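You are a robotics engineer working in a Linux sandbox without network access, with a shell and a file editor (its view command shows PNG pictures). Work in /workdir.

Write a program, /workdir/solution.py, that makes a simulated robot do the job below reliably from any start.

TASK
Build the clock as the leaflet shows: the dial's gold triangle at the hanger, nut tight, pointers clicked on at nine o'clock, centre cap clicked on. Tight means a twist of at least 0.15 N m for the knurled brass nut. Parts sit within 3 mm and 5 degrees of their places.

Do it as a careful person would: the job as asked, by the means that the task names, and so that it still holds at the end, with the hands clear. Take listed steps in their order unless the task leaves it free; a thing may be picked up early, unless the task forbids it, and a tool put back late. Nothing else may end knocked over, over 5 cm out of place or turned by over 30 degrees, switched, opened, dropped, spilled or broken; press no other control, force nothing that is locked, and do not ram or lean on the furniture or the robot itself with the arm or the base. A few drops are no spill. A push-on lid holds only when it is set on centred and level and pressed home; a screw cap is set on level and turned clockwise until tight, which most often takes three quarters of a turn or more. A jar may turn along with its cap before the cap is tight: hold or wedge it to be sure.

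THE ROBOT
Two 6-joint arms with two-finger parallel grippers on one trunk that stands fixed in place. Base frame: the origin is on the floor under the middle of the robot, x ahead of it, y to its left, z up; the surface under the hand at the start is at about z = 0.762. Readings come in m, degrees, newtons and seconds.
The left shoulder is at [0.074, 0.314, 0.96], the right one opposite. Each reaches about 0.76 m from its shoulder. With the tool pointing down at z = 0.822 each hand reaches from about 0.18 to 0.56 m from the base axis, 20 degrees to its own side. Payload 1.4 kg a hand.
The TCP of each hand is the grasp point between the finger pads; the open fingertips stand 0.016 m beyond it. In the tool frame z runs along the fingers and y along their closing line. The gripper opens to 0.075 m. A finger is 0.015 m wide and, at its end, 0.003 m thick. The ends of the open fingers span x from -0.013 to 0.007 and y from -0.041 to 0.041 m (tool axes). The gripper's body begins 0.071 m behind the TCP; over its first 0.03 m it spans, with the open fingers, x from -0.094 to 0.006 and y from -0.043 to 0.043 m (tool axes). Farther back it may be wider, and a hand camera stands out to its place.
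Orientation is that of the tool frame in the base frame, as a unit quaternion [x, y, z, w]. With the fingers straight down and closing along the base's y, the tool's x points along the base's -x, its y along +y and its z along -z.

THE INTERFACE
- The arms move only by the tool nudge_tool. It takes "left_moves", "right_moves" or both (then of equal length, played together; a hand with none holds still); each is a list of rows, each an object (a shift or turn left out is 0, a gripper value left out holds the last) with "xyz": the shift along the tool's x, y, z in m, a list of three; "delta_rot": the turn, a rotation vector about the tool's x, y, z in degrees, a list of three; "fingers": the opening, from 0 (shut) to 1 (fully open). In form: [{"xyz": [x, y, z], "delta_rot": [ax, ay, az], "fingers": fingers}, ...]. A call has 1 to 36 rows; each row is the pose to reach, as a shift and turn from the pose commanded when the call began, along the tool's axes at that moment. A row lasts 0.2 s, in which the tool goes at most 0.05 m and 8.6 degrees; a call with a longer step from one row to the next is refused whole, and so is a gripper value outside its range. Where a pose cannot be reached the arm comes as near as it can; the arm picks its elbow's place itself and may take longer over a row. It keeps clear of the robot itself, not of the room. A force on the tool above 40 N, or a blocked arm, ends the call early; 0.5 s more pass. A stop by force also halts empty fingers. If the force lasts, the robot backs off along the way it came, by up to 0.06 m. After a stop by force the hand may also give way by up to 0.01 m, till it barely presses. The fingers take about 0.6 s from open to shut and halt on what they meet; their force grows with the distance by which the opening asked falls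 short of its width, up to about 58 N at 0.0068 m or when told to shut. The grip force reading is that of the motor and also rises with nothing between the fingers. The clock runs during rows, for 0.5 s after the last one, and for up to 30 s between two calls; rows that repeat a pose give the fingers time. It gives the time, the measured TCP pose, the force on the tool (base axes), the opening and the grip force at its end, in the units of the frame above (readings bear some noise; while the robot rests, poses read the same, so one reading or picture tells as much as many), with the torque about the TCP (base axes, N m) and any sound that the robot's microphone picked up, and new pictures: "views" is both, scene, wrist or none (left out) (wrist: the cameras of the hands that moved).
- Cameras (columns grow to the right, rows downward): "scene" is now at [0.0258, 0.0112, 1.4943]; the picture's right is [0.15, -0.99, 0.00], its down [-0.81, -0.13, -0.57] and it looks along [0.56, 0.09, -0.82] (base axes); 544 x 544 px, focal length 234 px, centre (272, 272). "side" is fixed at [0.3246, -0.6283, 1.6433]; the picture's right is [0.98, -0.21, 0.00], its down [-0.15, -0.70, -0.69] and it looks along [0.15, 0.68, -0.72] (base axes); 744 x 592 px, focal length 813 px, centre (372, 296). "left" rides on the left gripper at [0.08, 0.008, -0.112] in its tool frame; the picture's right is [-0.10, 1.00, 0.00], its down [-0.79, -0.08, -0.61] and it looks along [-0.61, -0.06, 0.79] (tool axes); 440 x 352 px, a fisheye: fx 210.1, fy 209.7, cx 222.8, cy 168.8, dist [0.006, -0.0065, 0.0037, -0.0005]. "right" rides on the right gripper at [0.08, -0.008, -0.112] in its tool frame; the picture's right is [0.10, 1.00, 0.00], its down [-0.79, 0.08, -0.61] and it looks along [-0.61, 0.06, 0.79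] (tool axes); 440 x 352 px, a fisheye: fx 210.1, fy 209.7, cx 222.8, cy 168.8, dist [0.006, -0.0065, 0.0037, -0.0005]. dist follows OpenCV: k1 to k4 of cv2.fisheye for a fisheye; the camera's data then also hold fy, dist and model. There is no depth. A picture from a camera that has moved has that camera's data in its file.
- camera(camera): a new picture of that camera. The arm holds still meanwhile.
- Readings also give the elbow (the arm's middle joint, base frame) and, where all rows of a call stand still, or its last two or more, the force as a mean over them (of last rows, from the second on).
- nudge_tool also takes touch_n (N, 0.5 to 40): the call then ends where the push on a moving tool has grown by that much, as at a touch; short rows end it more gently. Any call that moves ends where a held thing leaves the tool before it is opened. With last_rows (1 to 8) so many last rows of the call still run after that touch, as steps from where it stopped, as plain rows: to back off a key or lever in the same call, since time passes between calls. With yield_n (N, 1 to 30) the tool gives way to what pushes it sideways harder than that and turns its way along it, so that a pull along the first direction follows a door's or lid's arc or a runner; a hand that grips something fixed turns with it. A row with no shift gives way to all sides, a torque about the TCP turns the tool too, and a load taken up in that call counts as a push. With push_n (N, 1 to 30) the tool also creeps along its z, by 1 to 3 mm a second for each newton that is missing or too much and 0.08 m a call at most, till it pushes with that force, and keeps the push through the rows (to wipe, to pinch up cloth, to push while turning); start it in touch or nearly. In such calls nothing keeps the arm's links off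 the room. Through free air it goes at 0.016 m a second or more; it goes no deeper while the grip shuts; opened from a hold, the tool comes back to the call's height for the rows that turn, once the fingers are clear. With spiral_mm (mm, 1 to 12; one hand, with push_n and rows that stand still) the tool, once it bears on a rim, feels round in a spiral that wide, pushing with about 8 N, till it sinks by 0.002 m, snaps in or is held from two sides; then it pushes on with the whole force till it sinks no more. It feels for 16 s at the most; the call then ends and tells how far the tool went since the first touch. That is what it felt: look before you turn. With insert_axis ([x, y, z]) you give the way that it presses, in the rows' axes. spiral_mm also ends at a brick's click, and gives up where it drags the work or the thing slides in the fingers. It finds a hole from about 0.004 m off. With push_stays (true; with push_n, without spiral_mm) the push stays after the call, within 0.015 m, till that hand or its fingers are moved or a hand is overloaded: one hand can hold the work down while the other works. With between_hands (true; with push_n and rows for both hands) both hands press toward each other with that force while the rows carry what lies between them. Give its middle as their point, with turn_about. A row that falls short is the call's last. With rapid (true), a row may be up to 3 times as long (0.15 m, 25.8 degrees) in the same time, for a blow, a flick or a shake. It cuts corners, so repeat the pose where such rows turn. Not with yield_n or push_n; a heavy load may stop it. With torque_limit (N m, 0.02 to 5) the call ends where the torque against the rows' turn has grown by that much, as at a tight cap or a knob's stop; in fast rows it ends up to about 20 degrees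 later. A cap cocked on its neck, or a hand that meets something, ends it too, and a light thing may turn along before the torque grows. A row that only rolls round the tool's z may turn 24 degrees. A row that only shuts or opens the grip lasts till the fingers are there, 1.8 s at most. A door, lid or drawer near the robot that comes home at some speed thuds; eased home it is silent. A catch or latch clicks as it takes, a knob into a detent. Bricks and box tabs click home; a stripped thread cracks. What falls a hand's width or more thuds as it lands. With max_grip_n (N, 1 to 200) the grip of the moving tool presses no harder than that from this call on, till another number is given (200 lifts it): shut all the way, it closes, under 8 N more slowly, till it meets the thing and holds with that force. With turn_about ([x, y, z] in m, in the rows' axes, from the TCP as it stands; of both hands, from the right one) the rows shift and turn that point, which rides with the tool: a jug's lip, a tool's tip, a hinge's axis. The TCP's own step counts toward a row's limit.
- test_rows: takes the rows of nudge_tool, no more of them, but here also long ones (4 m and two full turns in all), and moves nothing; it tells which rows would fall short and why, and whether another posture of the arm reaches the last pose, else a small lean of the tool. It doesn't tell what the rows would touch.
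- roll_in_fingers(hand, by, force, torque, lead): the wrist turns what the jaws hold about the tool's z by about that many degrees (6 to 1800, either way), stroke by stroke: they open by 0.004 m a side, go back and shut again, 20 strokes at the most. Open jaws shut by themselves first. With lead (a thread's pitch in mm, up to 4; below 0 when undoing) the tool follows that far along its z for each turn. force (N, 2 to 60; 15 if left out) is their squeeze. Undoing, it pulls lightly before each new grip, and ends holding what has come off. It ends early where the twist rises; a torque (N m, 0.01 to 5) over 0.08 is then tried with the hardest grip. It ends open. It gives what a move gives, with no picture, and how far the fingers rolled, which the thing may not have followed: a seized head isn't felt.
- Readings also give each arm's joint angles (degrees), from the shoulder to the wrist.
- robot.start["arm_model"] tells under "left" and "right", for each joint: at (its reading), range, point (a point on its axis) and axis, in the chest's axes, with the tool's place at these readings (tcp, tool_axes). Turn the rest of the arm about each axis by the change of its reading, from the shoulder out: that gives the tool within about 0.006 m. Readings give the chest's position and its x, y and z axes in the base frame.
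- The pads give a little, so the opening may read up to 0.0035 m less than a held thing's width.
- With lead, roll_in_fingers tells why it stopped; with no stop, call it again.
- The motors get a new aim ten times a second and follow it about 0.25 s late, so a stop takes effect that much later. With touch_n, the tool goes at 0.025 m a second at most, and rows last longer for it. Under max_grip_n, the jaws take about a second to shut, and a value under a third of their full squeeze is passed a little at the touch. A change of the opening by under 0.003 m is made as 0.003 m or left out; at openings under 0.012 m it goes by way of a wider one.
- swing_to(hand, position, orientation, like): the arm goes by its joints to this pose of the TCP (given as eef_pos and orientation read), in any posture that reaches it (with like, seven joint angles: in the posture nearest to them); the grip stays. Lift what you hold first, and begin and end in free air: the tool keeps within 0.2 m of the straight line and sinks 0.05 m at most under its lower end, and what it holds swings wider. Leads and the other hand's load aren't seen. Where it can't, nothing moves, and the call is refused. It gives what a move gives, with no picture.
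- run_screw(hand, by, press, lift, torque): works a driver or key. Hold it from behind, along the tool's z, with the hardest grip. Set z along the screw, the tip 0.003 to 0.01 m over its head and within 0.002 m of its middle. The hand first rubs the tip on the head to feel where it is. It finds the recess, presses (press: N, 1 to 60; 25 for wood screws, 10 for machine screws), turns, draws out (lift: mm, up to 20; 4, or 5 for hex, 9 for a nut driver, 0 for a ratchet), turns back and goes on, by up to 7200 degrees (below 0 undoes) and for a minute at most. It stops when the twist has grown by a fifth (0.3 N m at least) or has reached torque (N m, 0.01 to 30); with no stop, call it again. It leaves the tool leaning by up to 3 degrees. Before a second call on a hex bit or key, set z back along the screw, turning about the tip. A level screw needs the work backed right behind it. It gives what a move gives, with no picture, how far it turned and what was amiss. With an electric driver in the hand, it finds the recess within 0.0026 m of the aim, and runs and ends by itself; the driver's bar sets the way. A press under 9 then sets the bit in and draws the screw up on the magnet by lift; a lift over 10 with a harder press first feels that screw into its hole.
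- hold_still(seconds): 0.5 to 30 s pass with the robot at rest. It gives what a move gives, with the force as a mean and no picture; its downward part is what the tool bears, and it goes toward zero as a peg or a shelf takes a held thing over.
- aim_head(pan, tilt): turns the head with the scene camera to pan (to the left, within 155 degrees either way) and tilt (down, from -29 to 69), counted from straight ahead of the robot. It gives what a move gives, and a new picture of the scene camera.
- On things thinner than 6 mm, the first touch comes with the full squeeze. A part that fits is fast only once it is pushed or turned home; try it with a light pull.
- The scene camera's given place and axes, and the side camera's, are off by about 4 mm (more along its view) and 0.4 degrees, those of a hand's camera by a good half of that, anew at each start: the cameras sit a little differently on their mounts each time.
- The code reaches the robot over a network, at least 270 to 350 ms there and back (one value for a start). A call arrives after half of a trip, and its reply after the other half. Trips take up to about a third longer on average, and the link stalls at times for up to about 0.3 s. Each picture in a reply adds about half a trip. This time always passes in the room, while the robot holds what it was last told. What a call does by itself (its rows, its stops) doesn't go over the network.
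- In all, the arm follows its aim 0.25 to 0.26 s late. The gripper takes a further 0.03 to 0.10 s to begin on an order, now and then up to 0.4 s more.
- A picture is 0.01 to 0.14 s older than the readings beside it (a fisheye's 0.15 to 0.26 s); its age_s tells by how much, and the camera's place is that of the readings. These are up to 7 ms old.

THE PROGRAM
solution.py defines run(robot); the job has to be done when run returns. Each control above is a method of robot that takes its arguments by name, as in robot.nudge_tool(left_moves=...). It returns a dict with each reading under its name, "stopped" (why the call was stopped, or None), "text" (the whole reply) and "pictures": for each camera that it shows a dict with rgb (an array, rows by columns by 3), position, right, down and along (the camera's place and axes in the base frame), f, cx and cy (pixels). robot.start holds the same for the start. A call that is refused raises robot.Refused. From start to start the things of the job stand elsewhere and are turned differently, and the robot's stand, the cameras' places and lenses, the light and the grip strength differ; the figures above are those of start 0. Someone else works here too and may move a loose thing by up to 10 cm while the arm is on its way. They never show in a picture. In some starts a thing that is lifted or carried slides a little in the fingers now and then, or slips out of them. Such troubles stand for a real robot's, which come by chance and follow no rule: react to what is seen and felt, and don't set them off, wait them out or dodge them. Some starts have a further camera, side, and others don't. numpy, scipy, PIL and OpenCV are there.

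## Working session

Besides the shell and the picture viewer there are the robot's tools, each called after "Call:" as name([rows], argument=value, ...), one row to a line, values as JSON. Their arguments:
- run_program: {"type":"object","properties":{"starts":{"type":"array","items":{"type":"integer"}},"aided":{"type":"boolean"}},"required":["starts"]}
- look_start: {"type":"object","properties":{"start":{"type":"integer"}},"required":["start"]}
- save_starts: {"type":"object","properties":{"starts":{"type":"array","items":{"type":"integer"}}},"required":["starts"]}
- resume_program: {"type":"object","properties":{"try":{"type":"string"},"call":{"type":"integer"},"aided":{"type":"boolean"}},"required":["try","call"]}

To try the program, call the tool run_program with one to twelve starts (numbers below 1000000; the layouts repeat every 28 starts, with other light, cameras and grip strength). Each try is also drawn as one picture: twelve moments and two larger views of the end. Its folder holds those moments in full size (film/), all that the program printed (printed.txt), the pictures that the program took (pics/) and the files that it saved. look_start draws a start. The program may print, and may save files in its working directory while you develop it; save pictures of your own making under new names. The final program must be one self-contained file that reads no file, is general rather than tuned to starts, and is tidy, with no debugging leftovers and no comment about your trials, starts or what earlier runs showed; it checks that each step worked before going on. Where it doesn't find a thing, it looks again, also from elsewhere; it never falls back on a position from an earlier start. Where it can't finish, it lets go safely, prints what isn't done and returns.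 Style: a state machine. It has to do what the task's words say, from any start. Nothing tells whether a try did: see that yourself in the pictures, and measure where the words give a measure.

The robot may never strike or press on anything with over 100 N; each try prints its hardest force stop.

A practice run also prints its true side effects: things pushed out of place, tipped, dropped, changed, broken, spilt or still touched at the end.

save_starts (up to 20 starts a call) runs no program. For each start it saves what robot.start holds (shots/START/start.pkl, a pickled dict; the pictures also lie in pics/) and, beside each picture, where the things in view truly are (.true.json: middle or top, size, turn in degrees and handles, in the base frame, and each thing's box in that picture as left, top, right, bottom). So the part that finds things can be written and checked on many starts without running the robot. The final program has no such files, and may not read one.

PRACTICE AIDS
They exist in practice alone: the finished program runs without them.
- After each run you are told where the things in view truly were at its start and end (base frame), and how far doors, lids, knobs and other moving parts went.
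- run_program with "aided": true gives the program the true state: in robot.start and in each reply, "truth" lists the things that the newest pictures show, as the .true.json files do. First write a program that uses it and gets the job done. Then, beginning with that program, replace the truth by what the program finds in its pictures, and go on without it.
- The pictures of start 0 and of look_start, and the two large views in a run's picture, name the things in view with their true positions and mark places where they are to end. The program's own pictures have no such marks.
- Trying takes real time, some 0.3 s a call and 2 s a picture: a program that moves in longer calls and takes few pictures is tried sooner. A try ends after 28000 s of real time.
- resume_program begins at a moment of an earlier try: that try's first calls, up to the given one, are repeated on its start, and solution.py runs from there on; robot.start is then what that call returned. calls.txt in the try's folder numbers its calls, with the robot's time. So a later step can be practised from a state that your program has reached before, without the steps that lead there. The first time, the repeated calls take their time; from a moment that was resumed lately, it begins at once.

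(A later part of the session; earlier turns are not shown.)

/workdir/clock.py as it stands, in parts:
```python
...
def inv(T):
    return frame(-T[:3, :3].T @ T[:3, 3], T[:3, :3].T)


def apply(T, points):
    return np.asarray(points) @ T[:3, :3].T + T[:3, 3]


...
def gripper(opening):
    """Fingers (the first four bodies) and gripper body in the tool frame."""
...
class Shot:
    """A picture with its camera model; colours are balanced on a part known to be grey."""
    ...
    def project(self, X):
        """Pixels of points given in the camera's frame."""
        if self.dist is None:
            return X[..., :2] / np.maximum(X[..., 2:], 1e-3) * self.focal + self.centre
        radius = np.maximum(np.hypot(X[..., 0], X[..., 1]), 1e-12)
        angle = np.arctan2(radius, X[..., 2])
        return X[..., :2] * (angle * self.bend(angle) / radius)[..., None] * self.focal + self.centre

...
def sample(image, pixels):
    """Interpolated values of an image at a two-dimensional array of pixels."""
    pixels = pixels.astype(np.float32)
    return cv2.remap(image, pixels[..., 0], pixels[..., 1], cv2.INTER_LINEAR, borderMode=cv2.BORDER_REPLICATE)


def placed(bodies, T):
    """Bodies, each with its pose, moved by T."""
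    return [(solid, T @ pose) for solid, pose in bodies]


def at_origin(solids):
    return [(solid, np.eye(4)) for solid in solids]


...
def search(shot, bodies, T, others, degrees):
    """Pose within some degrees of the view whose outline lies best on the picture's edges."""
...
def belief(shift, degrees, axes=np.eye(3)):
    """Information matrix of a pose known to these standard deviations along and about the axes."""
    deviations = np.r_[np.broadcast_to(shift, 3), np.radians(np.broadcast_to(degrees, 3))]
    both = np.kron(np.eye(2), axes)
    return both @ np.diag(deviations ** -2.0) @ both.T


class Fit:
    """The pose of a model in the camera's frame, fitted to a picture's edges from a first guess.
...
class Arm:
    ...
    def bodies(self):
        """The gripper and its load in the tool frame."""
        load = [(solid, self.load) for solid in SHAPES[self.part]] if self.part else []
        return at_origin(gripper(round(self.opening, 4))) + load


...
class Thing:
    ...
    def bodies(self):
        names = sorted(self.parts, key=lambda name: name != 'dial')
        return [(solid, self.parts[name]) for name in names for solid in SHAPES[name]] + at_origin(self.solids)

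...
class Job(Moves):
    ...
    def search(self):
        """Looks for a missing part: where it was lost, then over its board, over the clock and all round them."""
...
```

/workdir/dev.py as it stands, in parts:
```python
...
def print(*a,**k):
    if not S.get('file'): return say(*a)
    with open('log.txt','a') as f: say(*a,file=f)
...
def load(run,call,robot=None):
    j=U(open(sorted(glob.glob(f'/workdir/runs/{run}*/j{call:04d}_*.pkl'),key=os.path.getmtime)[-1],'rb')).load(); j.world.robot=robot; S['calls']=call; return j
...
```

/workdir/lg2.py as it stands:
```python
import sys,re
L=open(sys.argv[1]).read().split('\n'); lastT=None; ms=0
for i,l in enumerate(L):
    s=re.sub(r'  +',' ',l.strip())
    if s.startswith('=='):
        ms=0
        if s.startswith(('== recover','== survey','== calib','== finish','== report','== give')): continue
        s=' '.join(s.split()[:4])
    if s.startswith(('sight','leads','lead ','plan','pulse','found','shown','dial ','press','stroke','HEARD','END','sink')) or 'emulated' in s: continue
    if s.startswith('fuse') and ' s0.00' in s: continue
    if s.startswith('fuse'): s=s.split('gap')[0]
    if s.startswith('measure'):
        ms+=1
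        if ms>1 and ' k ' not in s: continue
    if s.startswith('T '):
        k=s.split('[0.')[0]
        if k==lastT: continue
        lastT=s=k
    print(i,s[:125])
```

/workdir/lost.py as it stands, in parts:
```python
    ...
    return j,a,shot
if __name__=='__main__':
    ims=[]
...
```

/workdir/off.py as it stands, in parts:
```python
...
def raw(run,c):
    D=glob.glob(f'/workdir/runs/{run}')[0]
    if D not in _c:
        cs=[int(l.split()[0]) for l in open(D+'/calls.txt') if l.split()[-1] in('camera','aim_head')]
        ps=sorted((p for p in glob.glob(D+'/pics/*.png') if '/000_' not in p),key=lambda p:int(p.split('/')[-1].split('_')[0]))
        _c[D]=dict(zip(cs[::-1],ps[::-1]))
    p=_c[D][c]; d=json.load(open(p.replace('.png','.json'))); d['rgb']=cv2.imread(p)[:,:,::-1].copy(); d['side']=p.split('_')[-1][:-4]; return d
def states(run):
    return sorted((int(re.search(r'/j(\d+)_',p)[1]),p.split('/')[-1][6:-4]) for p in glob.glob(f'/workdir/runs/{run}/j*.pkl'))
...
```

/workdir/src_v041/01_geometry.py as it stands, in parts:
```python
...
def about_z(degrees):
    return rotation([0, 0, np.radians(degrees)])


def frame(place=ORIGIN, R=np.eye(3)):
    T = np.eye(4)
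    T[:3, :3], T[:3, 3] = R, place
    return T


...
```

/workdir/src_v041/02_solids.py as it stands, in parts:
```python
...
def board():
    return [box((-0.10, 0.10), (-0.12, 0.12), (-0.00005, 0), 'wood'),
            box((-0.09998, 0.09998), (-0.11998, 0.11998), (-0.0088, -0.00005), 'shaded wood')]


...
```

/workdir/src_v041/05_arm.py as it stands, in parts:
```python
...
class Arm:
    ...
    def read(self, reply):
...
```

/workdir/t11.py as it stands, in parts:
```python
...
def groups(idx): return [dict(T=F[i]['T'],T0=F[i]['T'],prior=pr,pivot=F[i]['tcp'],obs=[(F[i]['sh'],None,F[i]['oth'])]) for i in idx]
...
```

```bash
cd /workdir && for n in 7 8; do echo "#### $n"; python3 lg2.py runs/041_start$n/log.txt; done; grep -n "leads" runs/041_start6/log.txt | head -12
```

```text
#### 7
5 == fetch_minute call 11
20 servo 4 err [ 0.6 -0.8 -3.7] -> [ 0.7 0.3 -0.5] J3 124
21 measure 31 minute pointer 1.00 n26 d [ 0. -0. 1.3 -0.3 1.5 20. ] at [ -61.4 -262.1 -34.6] hd 14.1 sl 2.3 k 28
22 T nute pointer [ 502. -196. 784.] yaw -76.0 tilt 1 
23 == INHAND minute pointer
24 minute pointer: stopped in row 9 (right hand): the held thing left the tool; the commanded pose is now the measured one
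27 == search_minute call 41
32 T nute pointer [496. -34. 743.] yaw -71.0 tilt 0 
44 fuse m103 s0.94 [477.2 -36.3 734.3] hd19 sl2 
45 fuse m7 s0.58 [477.9 -33.1 735.3] hd17 sl75 
46 fuse m51 s0.72 [479.4 -37.3 736.6] hd20 sl109 
47 fuse m77 s0.87 [478.6 -36.5 739. ] hd20 sl175 
48 FOUND minute pointer [477.2 -36.3 743.2] hd 19 sl 0 on clock astray True
49 == fetch_minute call 55
54 measure 61 minute pointer 0.93 n60 d [ 3.2 7.2 -5.7 0.4 0.3 0.2] at [-49.4 -91.4 -84.1] hd 19.3 sl 0.5
135 servo 25 err [ 1.4 -2.6 -3. ] -> [-1.9 0.7 -1.3] J3 105
136 minute pointer: the right hand does not settle in its place
139 == search_minute call 124
155 fuse m110 s0.98 [469.5 -42.4 742.5] hd19 sl1 
158 fuse m101 s0.97 [470.6 -42.3 748. ] hd19 sl174 
159 FOUND minute pointer [469.5 -42.4 743.2] hd 19 sl 0 on clock astray True
160 == fetch_minute call 138
165 measure 144 minute pointer 0.90 n50 d [ 5.2 9.9 -8. -0.5 0. -1.6] at [-54.9 -92.6 -86.3] hd 17.3 sl 0.6
172 T nute pointer [496. -33. 743.] yaw -71.0 tilt 0 
178 T nute pointer [496. -32. 743.] yaw -71.0 tilt 0 
181 T nute pointer [496. -31. 743.] yaw -72.0 tilt 0 
184 T nute pointer [496. -30. 743.] yaw -73.0 tilt 0 
190 T nute pointer [496. -30. 743.] yaw -74.0 tilt 0 
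193 T nute pointer [496. -29. 743.] yaw -74.0 tilt 0 
196 T nute pointer [496. -29. 743.] yaw -75.0 tilt 0 
226 T nute pointer [496. -29. 743.] yaw -76.0 tilt 0 
244 T nute pointer [496. -28. 743.] yaw -76.0 tilt 0 
246 servo 25 err [ 6.8 -1.7 -9.8] -> [ 9.5 2. -6.3] J3 98
247 minute pointer: the right hand does not settle in its place
250 == search_minute call 209
255 T nute pointer [495. -28. 743.] yaw -77.0 tilt 0 
269 fuse m81 s0.85 [467.5 -36.4 748.5] hd15 sl173 
270 FOUND minute pointer [467.2 -36.2 745.3] hd 15 sl 173 on clock astray True
271 == fetch_minute call 223
276 measure 229 minute pointer 0.70 n61 d [ 5. 7. -6.8 -1. -1.2 -0.6] at [-56.9 -89.6 -76.4] hd 14.0 sl 174.4
359 servo 25 err [ 0.2 -0.2 -2.8] -> [ 0.4 -0.1 -2.8] J3 108
360 minute pointer: the right hand does not settle in its place
361 GAVE UP minute pointer
362 == fetch_dial_dial call 285
370 == search_dial_dial call 312
372 dial: the dial does not show in the left camera
375 == search_dial_dial call 322
377 dial: the dial does not show in the left camera
380 == search_dial_dial call 332
382 dial: the dial does not show in the left camera
383 GAVE UP dial
387 Not done: the dial is not fitted.
389 
#### 8
5 == fetch_hour call 13
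23 servo 8 err [ 0.4 2. -4.6] -> [-0.2 -0.1 -0.5] J3 95
24 measure 41 hour pointer 1.00 n47 d [ 0. -0. 0. 0.2 -2.2 -0. ] at [ 38.8 -315.3 -39.7] hd 90.7 sl 1.1 k 1
25 T hour pointer [ 572. -185. 781.] yaw -89.0 tilt 1 
26 == INHAND hour pointer
27 DROPPED hour pointer ('C', -0.06, 0.13, 85, 0.05) roll 85 at [462.8 -24.4 816.5]
31 == search_hour call 52
36 T hour pointer [431. 11. 742.] yaw -40.0 tilt 173 
45 fuse m76 s0.84 [445.8 -5. 742.2] hd139 sl3 
48 fuse m107 s0.97 [444.8 -4.7 748.7] hd139 sl172 
49 FOUND hour pointer [445.1 -5. 745. ] hd 139 sl 172 on clock astray True
50 == fetch_hour call 67
56 measure 73 hour pointer 0.99 n72 d [-0.2 -0.3 -0.2 0.7 0.1 -0.5] at [ -87.7 -109.9 -70. ] hd 138.7 sl 172.9
137 servo 25 err [ 0.2 0.4 -5.6] -> [-2.3 2.4 -5.6] J3 89
138 hour pointer: the left hand does not settle in its place
141 == search_hour call 136
162 fuse m75 s0.84 [436.3 -14.7 746.8] hd135 sl5 
163 fuse m34 s0.69 [433.5 -16.4 751.3] hd132 sl95 
165 fuse m109 s0.98 [436.5 -14.1 752.3] hd138 sl172 
166 FOUND hour pointer [436.9 -14.4 745.3] hd 138 sl 172 on clock astray True
167 == fetch_hour call 151
173 measure 158 hour pointer 1.00 n66 d [-0. 0.3 -0.2 0.7 -0. 0.7] at [ -89.3 -114.8 -69.7] hd 139.0 sl 172.4
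254 servo 25 err [-1. 0.6 -5.4] -> [-1.8 1.9 -5.8] J3 90
255 hour pointer: the left hand does not settle in its place
258 == search_hour call 221
278 fuse m54 s0.75 [435.5 -11.4 743. ] hd138 sl4 
280 fuse m62 s0.76 [434.7 -13. 751. ] hd135 sl93 
281 fuse m108 s0.98 [435.4 -11.1 749.2] hd139 sl175 
282 FOUND hour pointer [435.5 -11.4 743.9] hd 139 sl 175 on clock astray True
283 == fetch_hour call 235
289 measure 242 hour pointer 0.69 n71 d [ 8. 0.2 -5.1 -0.2 -0.1 -2.6] at [ -82.8 -111.5 -76.1] hd 138.1 sl 174.7
294 T hour pointer [431. 11. 742.] yaw -41.0 tilt 173 
337 servo 14 err [-0.8 -2.6 0.3] -> [-0.7 0.3 -0.3] J3 102
339 T hour pointer [430. 11. 743.] yaw -39.0 tilt 173 
340 measure 280 hour pointer 0.99 n69 d [-0. -0.1 0.3 4.4 -3.5 0.5] at [ -99.6 -112.2 -53.3] hd 143.2 sl 173.0 k 1
341 T hour pointer [413. 9. 765.] yaw -38.0 tilt 173 
342 == thread_hour call 280
343 == lay_out_hour call 280
345 == search_hour call 292
350 T hour pointer [453. 341. 751.] yaw -35.0 tilt 173 
363 fuse m63 s0.83 [474.3 314.7 749.8] hd143 sl3 
364 fuse m28 s0.66 [469.1 311.8 755.3] hd140 sl96 
365 fuse m44 s0.75 [473.8 317.1 753.3] hd146 sl77 
366 fuse m107 s1.00 [473.7 314.8 756. ] hd144 sl173 
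367 FOUND hour pointer [474.1 314.8 752.7] hd 144 sl 173 on dial board astray True
368 == fetch_hour call 306
374 measure 312 hour pointer 0.82 n77 d [-5.9 -3.6 5.7 0.5 0.6 2. ] at [-65.9 212.3 -56. ] hd 146.7 sl 173.6
386 servo 4 err [-1.1 -0.1 -5.2] -> [0. 0. 0.1] J3 125
387 hour pointer: the fingers closed to 0 mm
388 GAVE UP hour pointer
392 Not done: the hour pointer is not fitted.
394 
148:   leads 219 0
151:   leads 222 0
155:   leads 225 2
161:   leads 230 2
167:   leads 236 2
268:   leads 356 5
276:   leads 361 6
284:   leads 366 4
294:   leads 372 2
299:   leads 376 2
305:   leads 380 0
309:   leads 384 2
```

```bash
cd /workdir && cat src/02_solids.py; sed -n 1,119p src/01_geometry.py | grep -n "^def \|^[A-Z_]* =\|^class " 
```

```text
# ---------------------------------------------------------------- shapes of the things

class Solid:
    """A convex body of one material."""

    def __init__(self, points, material):
        points = np.asarray(points, float)
        hull = ConvexHull(points)
        self.points, self.material = points, material
        self.middle = points.mean(0)
        self.size = np.linalg.norm(points - self.middle, axis=1).max()
        self.planes, face = np.unique(np.round(hull.equations, 7), axis=0, return_inverse=True)
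        face = face.ravel()
        edges = np.array([(*np.delete(hull.simplices[i], k), face[i], face[j])
                          for i in range(len(face)) for k, j in enumerate(hull.neighbors[i])
                          if j > i and face[i] != face[j]])
        self.starts, self.ends, self.faces = points[edges[:, 0]], points[edges[:, 1]], edges[:, 2:]

    def outline(self, eye, step):
        """Points on the outline seen from eye, step radians apart, with their outward normals."""
        facing = self.planes[:, :3] @ eye + self.planes[:, 3] > 0
        rim = facing[self.faces[:, 0]] != facing[self.faces[:, 1]]
        if not rim.any():
            return np.zeros((0, 3)), np.zeros((0, 3))
        a, b = self.starts[rim] - eye, self.ends[rim] - eye
        cross = np.cross(a, b)
        normals = unit(cross) * np.sign(np.sum(cross * (a + eye - self.middle), 1))[:, None]
        arcs = np.arctan2(np.linalg.norm(cross, axis=1), np.sum(a * b, 1))
        total = np.r_[0, np.cumsum(arcs)]
        along = np.arange(step / 2, total[-1], step)
        i = np.searchsorted(total, along) - 1
        share = (along - total[i]) / arcs[i]
        near = share * np.linalg.norm(a, axis=1)[i]
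        share = near / (near + (1 - share) * np.linalg.norm(b, axis=1)[i])
        return eye + a[i] + (b[i] - a[i]) * share[:, None], normals[i]

    def hit(self, eye, rays):
        """Distance along each ray to the body, infinite for a miss."""
        distance = np.full(len(rays), np.inf)
        near = np.linalg.norm(np.cross(rays, self.middle - eye), axis=1) < self.size
        slope = rays[near] @ self.planes[:, :3].T
        with np.errstate(divide='ignore', invalid='ignore'):
            t = -(self.planes[:, :3] @ eye + self.planes[:, 3]) / slope
        enter, leave = np.where(slope < 0, t, 0).max(1), np.where(slope >= 0, t, np.inf).min(1)
        distance[near] = np.where((enter < leave) & (enter > 0), enter, np.inf)
        return distance


def box(xs, ys, zs, material):
    return Solid([(x, y, z) for x in xs for y in ys for z in zs], material)


def lathe(profile, material, at=(0, 0), sides=32):
    """Body of revolution from a list of (radius, height)."""
    angles = np.arange(sides) * 2 * np.pi / sides
    grow = 2 / (1 + np.cos(np.pi / sides))
    return Solid([(at[0] + grow * r * np.cos(a), at[1] + grow * r * np.sin(a), z)
                  for r, z in profile for a in angles], material)


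def disc(radius, bottom, top, material, at=(0, 0), sides=32):
    return lathe([(radius, bottom), (radius, top)], material, at, sides)


def rounded_block(half, radius, bottom, top, material):
    profile = [(radius, bottom), (radius, top - radius), (0.707 * radius, top - 0.293 * radius), (0, top)]
    return Solid([(sx * (half - radius + r * np.cos(a)), sy * (half - radius + r * np.sin(a)), z)
                  for sx in (1, -1) for sy in (1, -1) for a in np.radians([0, 45, 90])
                  for r, z in profile], material)


def pointer(length, widest_at, half_width):
    blade = [(x, side * y, z) for x, y in ((0.006, 0.00286), (widest_at, half_width), (length, 0.0002))
             for side in (1, -1) for z in (0, 0.0024)]
    return [disc(0.008, 0, 0.0065, 'black'), Solid(blade, 'black')]


def board():
    return [box((-0.10, 0.10), (-0.12, 0.12), (-0.00005, 0), 'wood'),
            box((-0.09998, 0.09998), (-0.11998, 0.11998), (-0.0088, -0.00005), 'shaded wood')]


@lru_cache(None)
def gripper(opening):
    """Fingers (the first four bodies) and gripper body in the tool frame."""
    knuckle = [(0.006, 0, -0.0104), (0.006, 0.0075, -0.0104),
               (-0.0269, 0.0004, -0.0104), (-0.0269, 0.004, -0.0104)]
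    tip = [(x, y, 0.016) for x in (0.006, -0.0063) for y in (0.00015, 0.00277)]
    root = [(0.009, 0.0208, -0.05), (0.009, 0.004, -0.05), (-0.05, 0.004, -0.05), (-0.05, 0.012, -0.05)]
    fingers = [Solid([(x, side * (opening / 2 + y), z) for x, y, z in knuckle + end], 'robot')
               for side in (1, -1) for end in (tip, root)]
    wide = opening / 2 + 0.032
    return fingers + [box((-0.094, 0.010), (-wide, wide), (-0.07, -0.048), 'robot'),
                      box((-0.094, 0.012), (-0.055, 0.055), (-0.13, -0.06), 'robot')]


CORNER = np.array([0.006, 0.0, 0.016])   # lowest edge of the fingertips of a tilted tool
HAND_POINTS = np.vstack([np.mgrid[-0.094:0.012:6j, -0.058:0.058:6j, -0.13:-0.048:5j].reshape(3, -1).T,
                         np.mgrid[-0.02:0.006:2j, -0.025:0.025:3j, -0.03:0.016:3j].reshape(3, -1).T])
CAMERA_BODY = box((0.06, 0.098), (-0.028, 0.028), (-0.135, -0.108), 'robot')
BENCH = box((0.25, 0.68), (-0.6, 0.6), (0.73, 0.74), 'table')   # as far as the leaflet

# The clock's frame: origin on top of the movement, z up the shaft, x toward the hanger.
MOVEMENT_TOP = 0.818
SHAFT_TOP = 0.042
BLOCK = box((-0.0422, 0.0422), (-0.0422, 0.0422), (-0.067, -0.007), 'wood')
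MOVEMENT = rounded_block(0.0287, 0.0042, -0.007, 0.0002, 'black')
HANGER = box((0.028, 0.098), (-0.007, 0.007), (-0.005, -0.003), 'steel')
SHAFT = [lathe([(0.0039, 0), (0.0039, 0.0203), (0.0029, 0.0215)], 'brass', sides=20),
         disc(0.0029, 0.0215, 0.0295, 'white', sides=16),
         disc(0.0023, 0.0295, 0.0355, 'brass', sides=16),
         disc(0.0009, 0.0355, 0.042, 'steel', sides=12)]

# A board's frame: origin in the middle of its top.
BOARD_TOP = 0.7485
BOARD_HALF = (0.10, 0.12)
DIAL_STAND = disc(0.03, 0, 0.046, 'wood', at=(0.01, 0.04))

# A part's frame: origin in the middle of its foot, x toward its tip or its triangle.
DIAL_RADIUS, DIAL_THICKNESS = 0.075, 0.0056
DIAL_DOTS = np.array([apply(frame(R=about_z(30 * hour)), [0.0632, 0, DIAL_THICKNESS])
                      for hour in range(1, 12)])
DOME = [(0.0065 * np.cos(a), 0.0066 + 0.0034 * np.sin(a)) for a in np.radians([0, 25, 50, 75, 89])]
SHAPES = {
    'spacer': [disc(0.016, 0, 0.004, 'black')],
    'dial': [disc(DIAL_RADIUS, 0, DIAL_THICKNESS, 'resin', sides=90)],
    'washer': [disc(0.011, 0, 0.002, 'brass')],
    'nut': [disc(0.0125, 0, 0.0075, 'brass')],
    'hour pointer': pointer(0.0437, 0.0267, 0.00675),
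    'minute pointer': pointer(0.0625, 0.0397, 0.00486),
    'cap': [lathe([(0.0065, 0)] + DOME, 'brass', sides=24)],
}
THICKNESS = {name: solids[0].points[:, 2].max() for name, solids in SHAPES.items()}
TRIANGLE = box((0.053, 0.074), (-0.011, 0.011), (0, DIAL_THICKNESS), 'brass')

22:class Trouble(Exception):
26:class OutOfReach(Trouble):
30:class NotSeen(Trouble):
34:class Stopped(Trouble):
40:UP = np.array([0.0, 0.0, 1.0])
41:ORIGIN = np.zeros(3)
44:def rotation(vector):
49:def rotation_vector(R):
53:def about_x(degrees):
57:def about_y(degrees):
61:def about_z(degrees):
65:def frame(place=ORIGIN, R=np.eye(3)):
71:def inv(T):
75:def apply(T, points):
79:def unit(v):
83:def twist(A, B):
88:def shifted(T, step):
94:def turned(T, pivot, R):
99:def wrap(degrees):
103:def heading(T):
107:def slant(T):
112:def toward(azimuth):
116:def lean(azimuth, tilt):
```

```bash
cd /workdir
cat off.py; cat src/03_pictures.py
```

```text
"""offline access to run pictures"""
import sys,json,glob,re,pickle,cv2,numpy as np
sys.path.insert(0,'/workdir')
np.set_printoptions(precision=1,suppress=True,linewidth=200)
_c={}
def raw(run,c):
    D=glob.glob(f'/workdir/runs/{run}')[0]
    if D not in _c:
        cs=[int(l.split()[0]) for l in open(D+'/calls.txt') if l.split()[-1] in('camera','aim_head')]
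        ps=sorted((p for p in glob.glob(D+'/pics/*.png') if '/000_' not in p),key=lambda p:int(p.split('/')[-1].split('_')[0]))
        _c[D]=dict(zip(cs[::-1],ps[::-1]))
    p=_c[D][c]; d=json.load(open(p.replace('.png','.json'))); d['rgb']=cv2.imread(p)[:,:,::-1].copy(); d['side']=p.split('_')[-1][:-4]; return d
def states(run):
    return sorted((int(re.search(r'/j(\d+)_',p)[1]),p.split('/')[-1][6:-4]) for p in glob.glob(f'/workdir/runs/{run}/j*.pkl'))
def sights(run):
    out=[];st=''
    for l in open(f'/workdir/runs/{run}/log.txt'):
        if l.startswith('=='): st=l.split()[1]
        m=re.match(r'\s+(sight|measure) (\d+) (\w+) +(\w+)',l)
        if m: out.append((st,m[1],int(m[2]),m[3],m[4]))
    return out
def draw(shot,fit,name,C,s=2):
    im=cv2.resize(shot.rgb,None,fx=s,fy=s,interpolation=cv2.INTER_CUBIC).clip(0,255).astype(np.uint8)
    for u,g in zip(shot.project(C.apply(fit.pose,fit.points)),fit.found): cv2.circle(im,tuple(np.round((u+.5)*s-.5).astype(int)),1,(0,255,0) if g else (255,0,0),-1)
    cv2.imwrite(name,im[:,:,::-1])

# ---------------------------------------------------------------- pictures

COLOURS = {'table': (1, 1, 1), 'steel': (1, 1, 1), 'white': (1, 1, 1), 'wood': (1, 0.79, 0.5),
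           'shaded wood': (1, 0.79, 0.5), 'brass': (1, 0.68, 0.12), 'resin': (0.15, 0.6, 0.72),
           'black': (0, 0, 0), 'robot': (0, 0, 0)}
MATERIALS = list(COLOURS)


def contrast(inside, outside):
    """Weights on red, green and blue that tell one material from another; zero if none do."""
    a, b = np.array(COLOURS[inside], float), np.array(COLOURS[outside], float)
    if (inside, outside) == ('wood', 'shaded wood'):
        return np.array([0.7, 0.3, 0])
    if (inside, outside) == ('shaded wood', 'table'):
        return np.array([0, 0, -1.0])
    if outside == 'robot' or np.allclose(a, b):
        return np.zeros(3)
    if not a.any() or not b.any():
        return unit(a) - unit(b)
    if {inside, outside} == {'brass', 'resin'}:
        return np.array([0.6, 0.15, -0.75]) * (1 if inside == 'brass' else -1)
    if 'resin' in (inside, outside):
        return np.array([-1.0 if inside == 'resin' else 1.0, 0, 0])
    return unit(a - (a @ unit(b)) * unit(b))


CONTRAST = np.array([[contrast(a, b) for b in MATERIALS] for a in MATERIALS])


class Shot:
    """A picture with its camera model; colours are balanced on a part known to be grey."""

    def __init__(self, picture):
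        rgb = np.asarray(picture['rgb'], np.float32)
        self.dist = picture.get('dist')
        self.focal = np.array([picture['f'], picture.get('fy', picture['f'])])
        self.centre = np.array([picture['cx'], picture['cy']]) - 0.5
        u, _, vt = np.linalg.svd(np.array([picture['right'], picture['down'], picture['along']]).T)
        self.pose = frame(picture['position'], u @ vt)
        if self.dist is None:
            grey = np.median(rgb[136:-136, 136:-136].reshape(-1, 3), 0)
        else:
            grey = rgb[285:345, 170:270].reshape(-1, 3).mean(0)   # the gripper's body
        self.rgb = rgb * (grey.mean() / np.maximum(grey, 1)).astype(np.float32)
        self.light = 255 * (self.rgb / 255) ** 2.2

    def bend(self, angle):
        return 1 + sum(k * angle ** (2 * i + 2) for i, k in enumerate(self.dist))

    def project(self, X):
        """Pixels of points given in the camera's frame."""
        if self.dist is None:
            return X[..., :2] / np.maximum(X[..., 2:], 1e-3) * self.focal + self.centre
        radius = np.maximum(np.hypot(X[..., 0], X[..., 1]), 1e-12)
        angle = np.arctan2(radius, X[..., 2])
        return X[..., :2] * (angle * self.bend(angle) / radius)[..., None] * self.focal + self.centre

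    def ray(self, pixel):
        flat = (pixel - self.centre) / self.focal
        if self.dist is None:
            return unit(np.r_[flat, 1])
        angle = radius = np.linalg.norm(flat)
        for _ in range(5):
            angle = radius / self.bend(angle)
        return np.r_[unit(flat) * np.sin(angle), np.cos(angle)]

    def inside(self, pixels, margin=4):
        within = ((pixels > margin) & (pixels < np.array(self.rgb.shape[1::-1]) - 1 - margin)).all(-1)
        if self.dist is not None:
            within &= np.linalg.norm(pixels - self.centre, axis=-1) < 222 - margin
        return within


def sample(image, pixels):
    """Interpolated values of an image at a two-dimensional array of pixels."""
    pixels = pixels.astype(np.float32)
    return cv2.remap(image, pixels[..., 0], pixels[..., 1], cv2.INTER_LINEAR, borderMode=cv2.BORDER_REPLICATE)


def placed(bodies, T):
    """Bodies, each with its pose, moved by T."""
    return [(solid, T @ pose) for solid, pose in bodies]


def at_origin(solids):
    return [(solid, np.eye(4)) for solid in solids]


def cast(bodies, rays):
    """First body (in the camera's frame) on each ray, -1 for none, and its distance."""
    distances = np.array([solid.hit(inv(T)[:3, 3], rays @ T[:3, :3]) for solid, T in bodies])
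    nearest = distances.min(0)
    return np.where(np.isfinite(nearest), distances.argmin(0), -1), nearest


def corners(bodies):
    return np.vstack([apply(T, solid.points) for solid, T in bodies])


def silhouette(shot, bodies, window):
    """The pixels of a window (rows, columns) that bodies in the camera's frame cover."""
    rows, columns = window
    mask = np.zeros(shot.rgb[window].shape[:2], np.uint8)
    for solid, T in bodies:
        if apply(T, solid.middle)[2] > 0:
            pixels = shot.project(apply(T, solid.points)) - (columns.start, rows.start)
            cv2.fillConvexPoly(mask, cv2.convexHull(np.round(8 * pixels).astype(np.int32)), 1, shift=3)
    return mask


def visible_edges(shot, bodies, T, others, spacing=2.0):
    """Outline points of a model that should show as clear edges, with normals, colour weights and owners."""
    pixel = 1 / shot.focal[0]
    points, normals, owners = [], [], []
    for i, (solid, pose) in enumerate(bodies):
        p, n = solid.outline(inv(T @ pose)[:3, 3], spacing * pixel * (1 if solid.size < 0.04 else 1.5))
        points.append(apply(pose, p))
        normals.append(n @ pose[:3, :3].T)
        owners.append(np.full(len(p), i))
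    points, normals, owners = np.vstack(points), np.vstack(normals), np.concatenate(owners)
    keep = shot.inside(shot.project(apply(T, points)))
    points, normals, owners = points[keep], normals[keep], owners[keep]
    scene = placed(bodies, T) + list(others)
    materials = np.array([MATERIALS.index(solid.material) for solid, _ in scene] + [MATERIALS.index('table')])
    rays, outward = unit(apply(T, points)), normals @ T[:3, :3].T
    hits = cast(scene, unit(np.vstack([rays + outward * pixel * k for k in (-0.3, -2, 0.4, 2)])))[0].reshape(4, -1)
    seen = materials[hits]
    weights = CONTRAST[materials[owners], seen[2]]
    keep = (hits[0] == owners) & (seen[1] == materials[owners]) & (seen[2] == seen[3]) & weights.any(1)
    return points[keep], normals[keep], weights[keep], owners[keep]


def picture_normals(shot, T, points, normals):
    X, outward = apply(T, points), normals @ T[:3, :3].T
    pixels = shot.project(X)
    tangent = unit(shot.project(X + 1e-4 * np.cross(unit(X), outward)) - pixels)
    across = np.c_[-tangent[:, 1], tangent[:, 0]]
    return pixels, across * np.sign(np.sum(across * (shot.project(X + 1e-4 * outward) - pixels), 1))[:, None]


def find_edges(shot, pixels, across, weights, reach):
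    """Offset and strength of the best edge along each normal; its exact place is read in linear light."""
    steps = np.arange(-reach - 2, reach + 2.01, 0.5)
    lines = pixels[:, None] + across[:, None] * steps[None, :, None]
    along = np.c_[-across[:, 1], across[:, 0]][:, None]

    def slopes(image):
        profile = sum(np.einsum('ntc,nc->nt', sample(image, lines + k * along), weights) for k in (-0.7, 0, 0.7))
        return -2 * gaussian_filter1d(profile / 3, 1.3, axis=1, order=1, mode='nearest')

    strength, slope = slopes(shot.rgb), slopes(shot.light)
    score = strength * np.exp(-0.5 * (steps / (1.5 * reach)) ** 2)
    score[:, :3] = score[:, -3:] = -1e9
    i, row = score.argmax(1), np.arange(len(pixels))
    strength = strength[row, i]
    for _ in range(3):
        climb = (slope[row, i + 1] > slope[row, i]).astype(int) - (slope[row, i - 1] > slope[row, i])
        i = np.clip(i + climb, 2, len(steps) - 3)
    a, b, c = slope[row, i - 1], slope[row, i], slope[row, i + 1]
    offset = steps[i] + 0.25 * np.clip((a - c) / np.minimum(a - 2 * b + c, -1e-6), -1, 1)
    return offset, np.where((b >= a) & (b >= c), strength, 0)


def find_dots(shot, dots, T, others, reach):
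    """The gold dots that show, and their middles in the picture."""
    pixels = shot.project(apply(T, dots))
    clear = shot.inside(pixels, 8)
    for step in ([1, 0, 0], [-1, 0, 0], [0, 1, 0], [0, -1, 0]):
        X = apply(T, dots + 0.005 * np.array(step))
        clear &= cast(others, unit(X))[1] > np.linalg.norm(X, axis=1)
    spread = np.stack([shot.project(apply(T, dots + step)) - pixels for step in np.eye(3)[:2] * 0.004], -1)
    shape = np.linalg.inv(spread @ spread.transpose(0, 2, 1) + 4 * np.eye(2))
    grid = np.mgrid[-8:8.1:0.5, -8:8.1:0.5].reshape(2, -1).T
    window = np.clip(3 - 2 * np.einsum('gi,nij,gj->ng', grid, shape, grid), 0, 1)
    for mask in [np.linalg.norm(grid, axis=1) < reach + 2] + [window] * 3:
        gold = np.maximum(sample(shot.rgb, pixels[:, None] + grid) @ [0.4, 0.6, -1] - 4, 0)
        weight = gold ** 1.5 * mask
        pixels = pixels + weight @ grid / (weight.sum(1)[:, None] + 1e-6)
    clear &= gold[:, len(grid) // 2] > 10
    return dots[clear], pixels[clear]


def search(shot, bodies, T, others, degrees):
    """Pose within some degrees of the view whose outline lies best on the picture's edges."""
    points, normals, weights, _ = visible_edges(shot, bodies, T, others, spacing=4)
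    if len(points) < 10:
        return T
    across = picture_normals(shot, T, points, normals)[1]
    smooth = cv2.GaussianBlur(shot.rgb, (0, 0), 1.5)
    middle = apply(T, points).mean(0)
    count = int(np.radians(degrees) * shot.focal[0] / 2)
    shifts = np.mgrid[-count:count + 1, -count:count + 1].reshape(2, -1).T * 2.0
    highest, found = -np.inf, T
    for roll in np.radians(np.linspace(-degrees, degrees, 7)):
        for scale in (0.94, 1, 1.06):
            tried = shifted(turned(T, ORIGIN, rotation(unit(middle) * roll)), middle * (scale - 1))
            pixels = shot.project(apply(tried, points))
            inner, outer = (sample(smooth, pixels + k * across + shifts[:, None]) for k in (-2, 2))
            scores = np.tanh(np.einsum('snc,nc->sn', inner - outer, weights) / 15).mean(1)
            if scores.max() > highest:
                highest, centre = scores.max(), pixels.mean(0)
                swing = np.cross(shot.ray(centre), shot.ray(centre + shifts[scores.argmax()]))
                found = turned(tried, ORIGIN, rotation(swing))
    return found


def belief(shift, degrees, axes=np.eye(3)):
    """Information matrix of a pose known to these standard deviations along and about the axes."""
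    deviations = np.r_[np.broadcast_to(shift, 3), np.radians(np.broadcast_to(degrees, 3))]
    both = np.kron(np.eye(2), axes)
    return both @ np.diag(deviations ** -2.0) @ both.T


class Fit:
    """The pose of a model in the camera's frame, fitted to a picture's edges from a first guess.

    prior is the belief in the guess, about pivot; share is the part of the outline that was found.
    """

    def __init__(self, shot, bodies, guess, others, prior, pivot=None, reaches=(6, 4, 2.5, 2, 2), dots=None):
        self.pose, self.share, self.found, self.owners = guess, 0.0, np.zeros(0, bool), np.zeros(0, int)
        self.information = prior
        pivot = guess[:3, 3] if pivot is None else pivot
        for reach in reaches:
            points, normals, weights, owners = visible_edges(shot, bodies, self.pose, others)
            if len(points) < 6:
                return
            pixels, across = picture_normals(shot, self.pose, points, normals)
            offset, strength = find_edges(shot, pixels, across, weights, reach)
            goals, trust = pixels + across * offset[:, None], np.clip((strength - 1.5) / 4, 0, 1)
            if dots is not None:
                shown, middles = find_dots(shot, dots, self.pose, placed(bodies[1:], self.pose) + others, reach)
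                points, goals = np.vstack([points, shown, shown]), np.vstack([goals, middles, middles])
                across = np.vstack([across, np.repeat(np.eye(2), len(shown), 0)])
                trust, owners = np.r_[trust, [6] * 2 * len(shown)], np.r_[owners, [-1] * 2 * len(shown)]
            for scale in (reach, reach / 2, max(reach / 3, 0.8), max(reach / 4, 0.8)):
                X = apply(self.pose, points)
                pixels = shot.project(X)
                misses = np.sum((goals - pixels) * across, 1)
                slopes = np.stack([np.sum((shot.project(X + 1e-5 * e) - pixels) * across, 1)
                                   for e in np.eye(3)], 1) / 1e-5
                J = np.c_[slopes, np.cross(X - pivot, slopes)]
                weight = 4 * trust / (1 + (misses / scale) ** 2) ** 2
                moved = self.pose @ inv(guess)
                drift = np.r_[apply(moved, pivot) - pivot, rotation_vector(moved[:3, :3])]
                self.information = J.T @ (J * weight[:, None]) + prior
                step = np.linalg.solve(self.information, J.T @ (weight * misses) - prior @ drift)
                self.pose = shifted(turned(self.pose, pivot, rotation(step[3:])), step[:3])
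        misses = np.sum((goals - shot.project(apply(self.pose, points))) * across, 1)
        self.points, self.owners, self.found = points, owners, (np.abs(misses) < 1) & (trust > 0.3)
        self.share = self.found.sum() / max(len(points), 12)


def triangle_angle(shot, T):
    """Where the gold triangle lies on a dial at pose T (camera's frame), and how well the pattern matches."""
    angles, radii = np.radians(np.arange(0, 360, 0.5)), np.arange(0.052, 0.074, 0.001)[:, None]
    x, y = radii * np.cos(angles), radii * np.sin(angles)
    pixels = shot.project(apply(T, np.stack([x, y, np.full_like(x, DIAL_THICKNESS)], -1)))
    colours = sample(shot.rgb, pixels)
    gold = np.clip(6 * (colours[..., 0] - colours[..., 2]) / (colours.sum(-1) + 30), 0, 1) * shot.inside(pixels)
    pattern = np.clip(((x - 0.0535) * 0.55 - np.abs(y)) / 0.001 + 0.5, 0, 1)
    for hour, (dx, dy, _) in enumerate(DIAL_DOTS, 1):
        pattern += np.exp(-((x - dx) ** 2 + (y - dy) ** 2) / (2 * (0.002 if hour % 3 else 0.003) ** 2))
    pattern -= pattern.mean(1, keepdims=True)
    match = np.fft.irfft((np.fft.rfft(gold) * np.conj(np.fft.rfft(pattern))).sum(0))
    return wrap(np.degrees(angles[match.argmax()])), match.max() / (pattern ** 2).sum()



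def likeness(shot, material):
    """How much each pixel looks like black plastic, or like brass, against what is round it; 1 is just enough."""
    rgb = cv2.GaussianBlur(shot.rgb, (0, 0), 0.7)
    if material == 'black':
        around = cv2.medianBlur(np.clip(rgb.max(-1), 1, 255).astype(np.uint8), 71)
        return (1 - (2 * rgb.max(-1) - rgb.min(-1)) / around) / 0.28
    around = cv2.medianBlur((255 * np.clip(warmth(rgb), 0.06, 1)).astype(np.uint8), 51)
    return (warmth(rgb) - cv2.dilate(around, np.ones((21, 21))) / 255) / 0.08


def warmth(rgb):
    return (rgb[..., 0] - rgb[..., 2]) / (rgb[..., 0] + rgb[..., 2] + 20)


class Stain:
    """A patch of one colour in a picture, given by its contour; free marks the pixels that tell anything."""

    SHIFT = 10    # pixels by which a silhouette may be moved to fit

    def __init__(self, shot, contour, free):
        x, y, width, height = cv2.boundingRect(contour)
        filled = cv2.drawContours(np.zeros(free.shape, np.uint8), [contour], 0, 1, cv2.FILLED) * free
        self.shot, self.area, self.middle = shot, filled.sum(), np.argwhere(filled).mean(0)[::-1]
        self.window = slice(max(y - 30, 0), y + height + 30), slice(max(x - 30, 0), x + width + 30)
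        self.images = [np.pad(image[self.window], self.SHIFT).astype(np.float32) for image in (filled, free)]

    def match(self, solids, T):
        """How well solids at about pose T (camera's frame) can cover just this patch, from 0 to 1, and their pose."""
        shape = silhouette(self.shot, placed(at_origin(solids), T), self.window).astype(np.float32)
        shared, shown = (cv2.matchTemplate(image, shape, cv2.TM_CCORR) for image in self.images)
        overlap = shared / (self.area + np.maximum(shown, 0.5 * shape.sum()) - shared)
        row, column = np.unravel_index(overlap.argmax(), overlap.shape)
        swing = np.cross(self.shot.ray(self.middle), self.shot.ray(self.middle + (column, row) - self.SHIFT))
        return overlap.max(), shifted(T, np.cross(swing, T[:3, 3]))
```

```bash
cd /workdir && cat > t60.py <<'EOF'
import off,dev,cv2,numpy as np,sys
from clock import *
def fitted(run,call,thing):
    st=[c for c,_ in off.states(run) if c>=call][0]; j=dev.load(run,st); w=j.world; p=off.raw(run,call); shot=Shot(p)
    t=w.things[thing]; guess=inv(shot.pose)@t.pose; b=t.bodies(); arm=getattr(w,p['side'])
    others=placed(at_origin(gripper(.04)),inv(arm.camera)); fits=[]
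    for d in (4,8,12): fits.append(Fit(shot,b,search(shot,b,guess,others,d),others,belief(.02,8),inv(arm.camera)[:3,3]))
    f=max(fits,key=lambda f:f.share); print(run,call,thing,'%.2f'%f.share); return shot,f.pose
def top(shot,T,z,half=.13,s=2.5):
    g=np.arange(-half,half,.001/s); Y,X=np.meshgrid(-g,-g)
    im=sample(shot.rgb,shot.project(apply(T,np.stack([X,Y,X*0+z],-1)))).clip(0,255).astype(np.uint8)
    for k in range(-12,13,2):
        u=int((half*1e3-k*10)*s); im[u,::4]=im[::4,u]=(255,0,0) if k else (0,0,255); cv2.putText(im,str(k*10),(0,u),0,.35,(255,255,0)); cv2.putText(im,str(k*10),(u,10),0,.35,(255,255,0))
    return im
if __name__=='__main__':
    s,T=fitted('041_start1',146,'clock'); a=top(s,T,-.067); s,T=fitted('041_start1',151,'clock'); b=top(s,T,-.067); c=top(s,T,-.078)
    cv2.imwrite('v/m.png',np.hstack([a,b,c])[:,:,::-1])
EOF
python3 t60.py
```

```text
041_start1 146 clock 0.79
041_start1 151 clock 0.79
```

View /workdir/v/m.png

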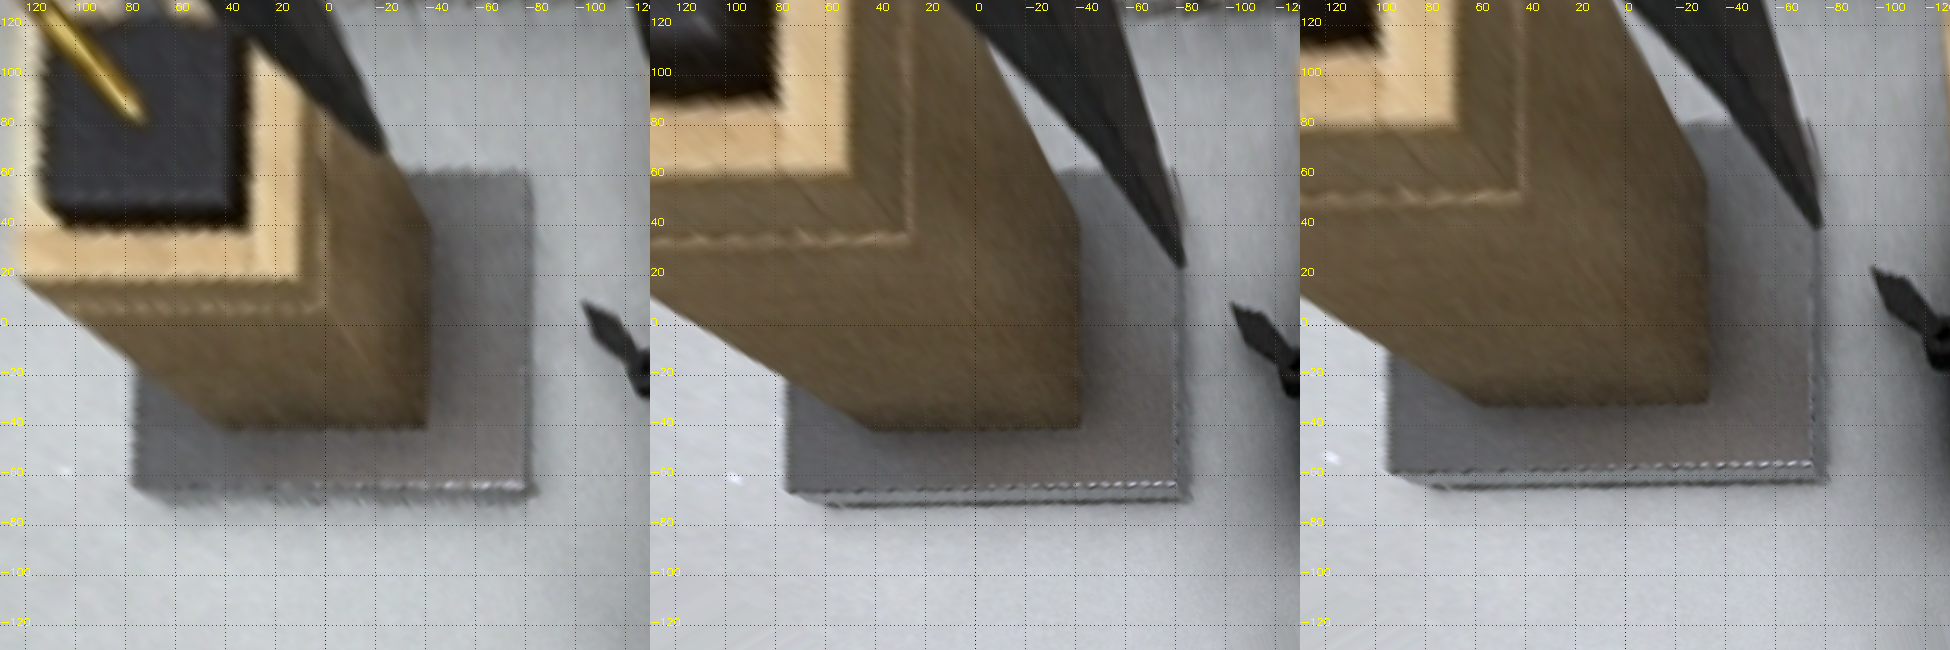

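```bash
cd /workdir && grep -n "sight .* point\|sight .* dial " runs/037_start100/log.txt | awk '{print $3,$4,$5}' | tr '\n' ';'; echo; grep "^==" runs/037_start100/log.txt | awk '{print $2,$4}' | tr '\n' ';'
```

```text
11 l dial;13 l dial;15 l dial;17 l dial;88 l dial;90 l dial;92 l dial;94 l dial;176 l dial;178 l dial;180 l dial;182 l dial;266 r point;268 r point;270 r point;272 r point;701 r point;703 r point;705 r point;707 r point;778 l point;780 l point;782 l point;784 l point;854 l point;856 l point;858 l point;860 l point;
survey_spacer 0;calibrate_spacer 1;fetch_spacer 9;thread_spacer 29;release_spacer 78;inspect_spacer 81;fetch_dial_dial 85;watch_dial 102;thread_dial_dial 106;turn_dial_dial 149;fetch_washer 173;thread_washer 204;release_washer 255;inspect_washer 258;fetch_nut 262;thread_nut 288;start_nut_nut 329;run_down_nut_nut 333;turn_dial_nut 526;run_down_nut_nut 566;tighten_nut 583;check_nut_nut 686;fetch_hour 697;thread_hour 713;align_hour 760;press_hour 761;release_hour 767;inspect_hour 770;fetch_minute 774;thread_minute 804;align_minute 837;press_minute 838;release_minute 844;inspect_minute 847;fetch_cap 851;thread_cap 884;press_cap 911;release_cap 918;inspect_cap 921;finish_clock 924;report_clock 926;
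```

```bash
cd /workdir && cat > t61.py <<'EOF'
from t60 import *
import t60
def fitted(run,call,thing):
    p=off.raw(run,call); shot=Shot(p); import re
    L=open(f'runs/{run}/log.txt').read(); m=re.search('found '+thing+r' \[ *([-\d.]+) +([-\d.]+) +([-\d.]+) *\] (-?\d+)',L)
    pose=frame(np.array([float(x) for x in m.groups()[:3]])/1e3,about_z(float(m[4])))
    guess=inv(shot.pose)@pose; b=at_origin(board()); cam=inv(frame(np.array(p['position'])))
    j=dev.load('041_start1',11); arm=getattr(j.world,p['side']); others=placed(at_origin(gripper(.035)),inv(arm.camera))
    f=max((Fit(shot,b,search(shot,b,guess,others,d),others,belief(.02,8),inv(arm.camera)[:3,3]) for d in (4,8,12)),key=lambda f:f.share); print(call,f.share); return shot,f.pose
ims=[]
for run,c,t in (('037_start100',854,'pointer board'),('037_start100',778,'pointer board'),('037_start100',176,'dial board')):
    s,T=fitted(run,c,t); ims.append(top(s,T,.0087))
cv2.imwrite('v/m.png',np.hstack(ims)[:,:,::-1])
EOF
python3 t61.py
```

```text
854 1.0
778 1.0
176 1.0
```

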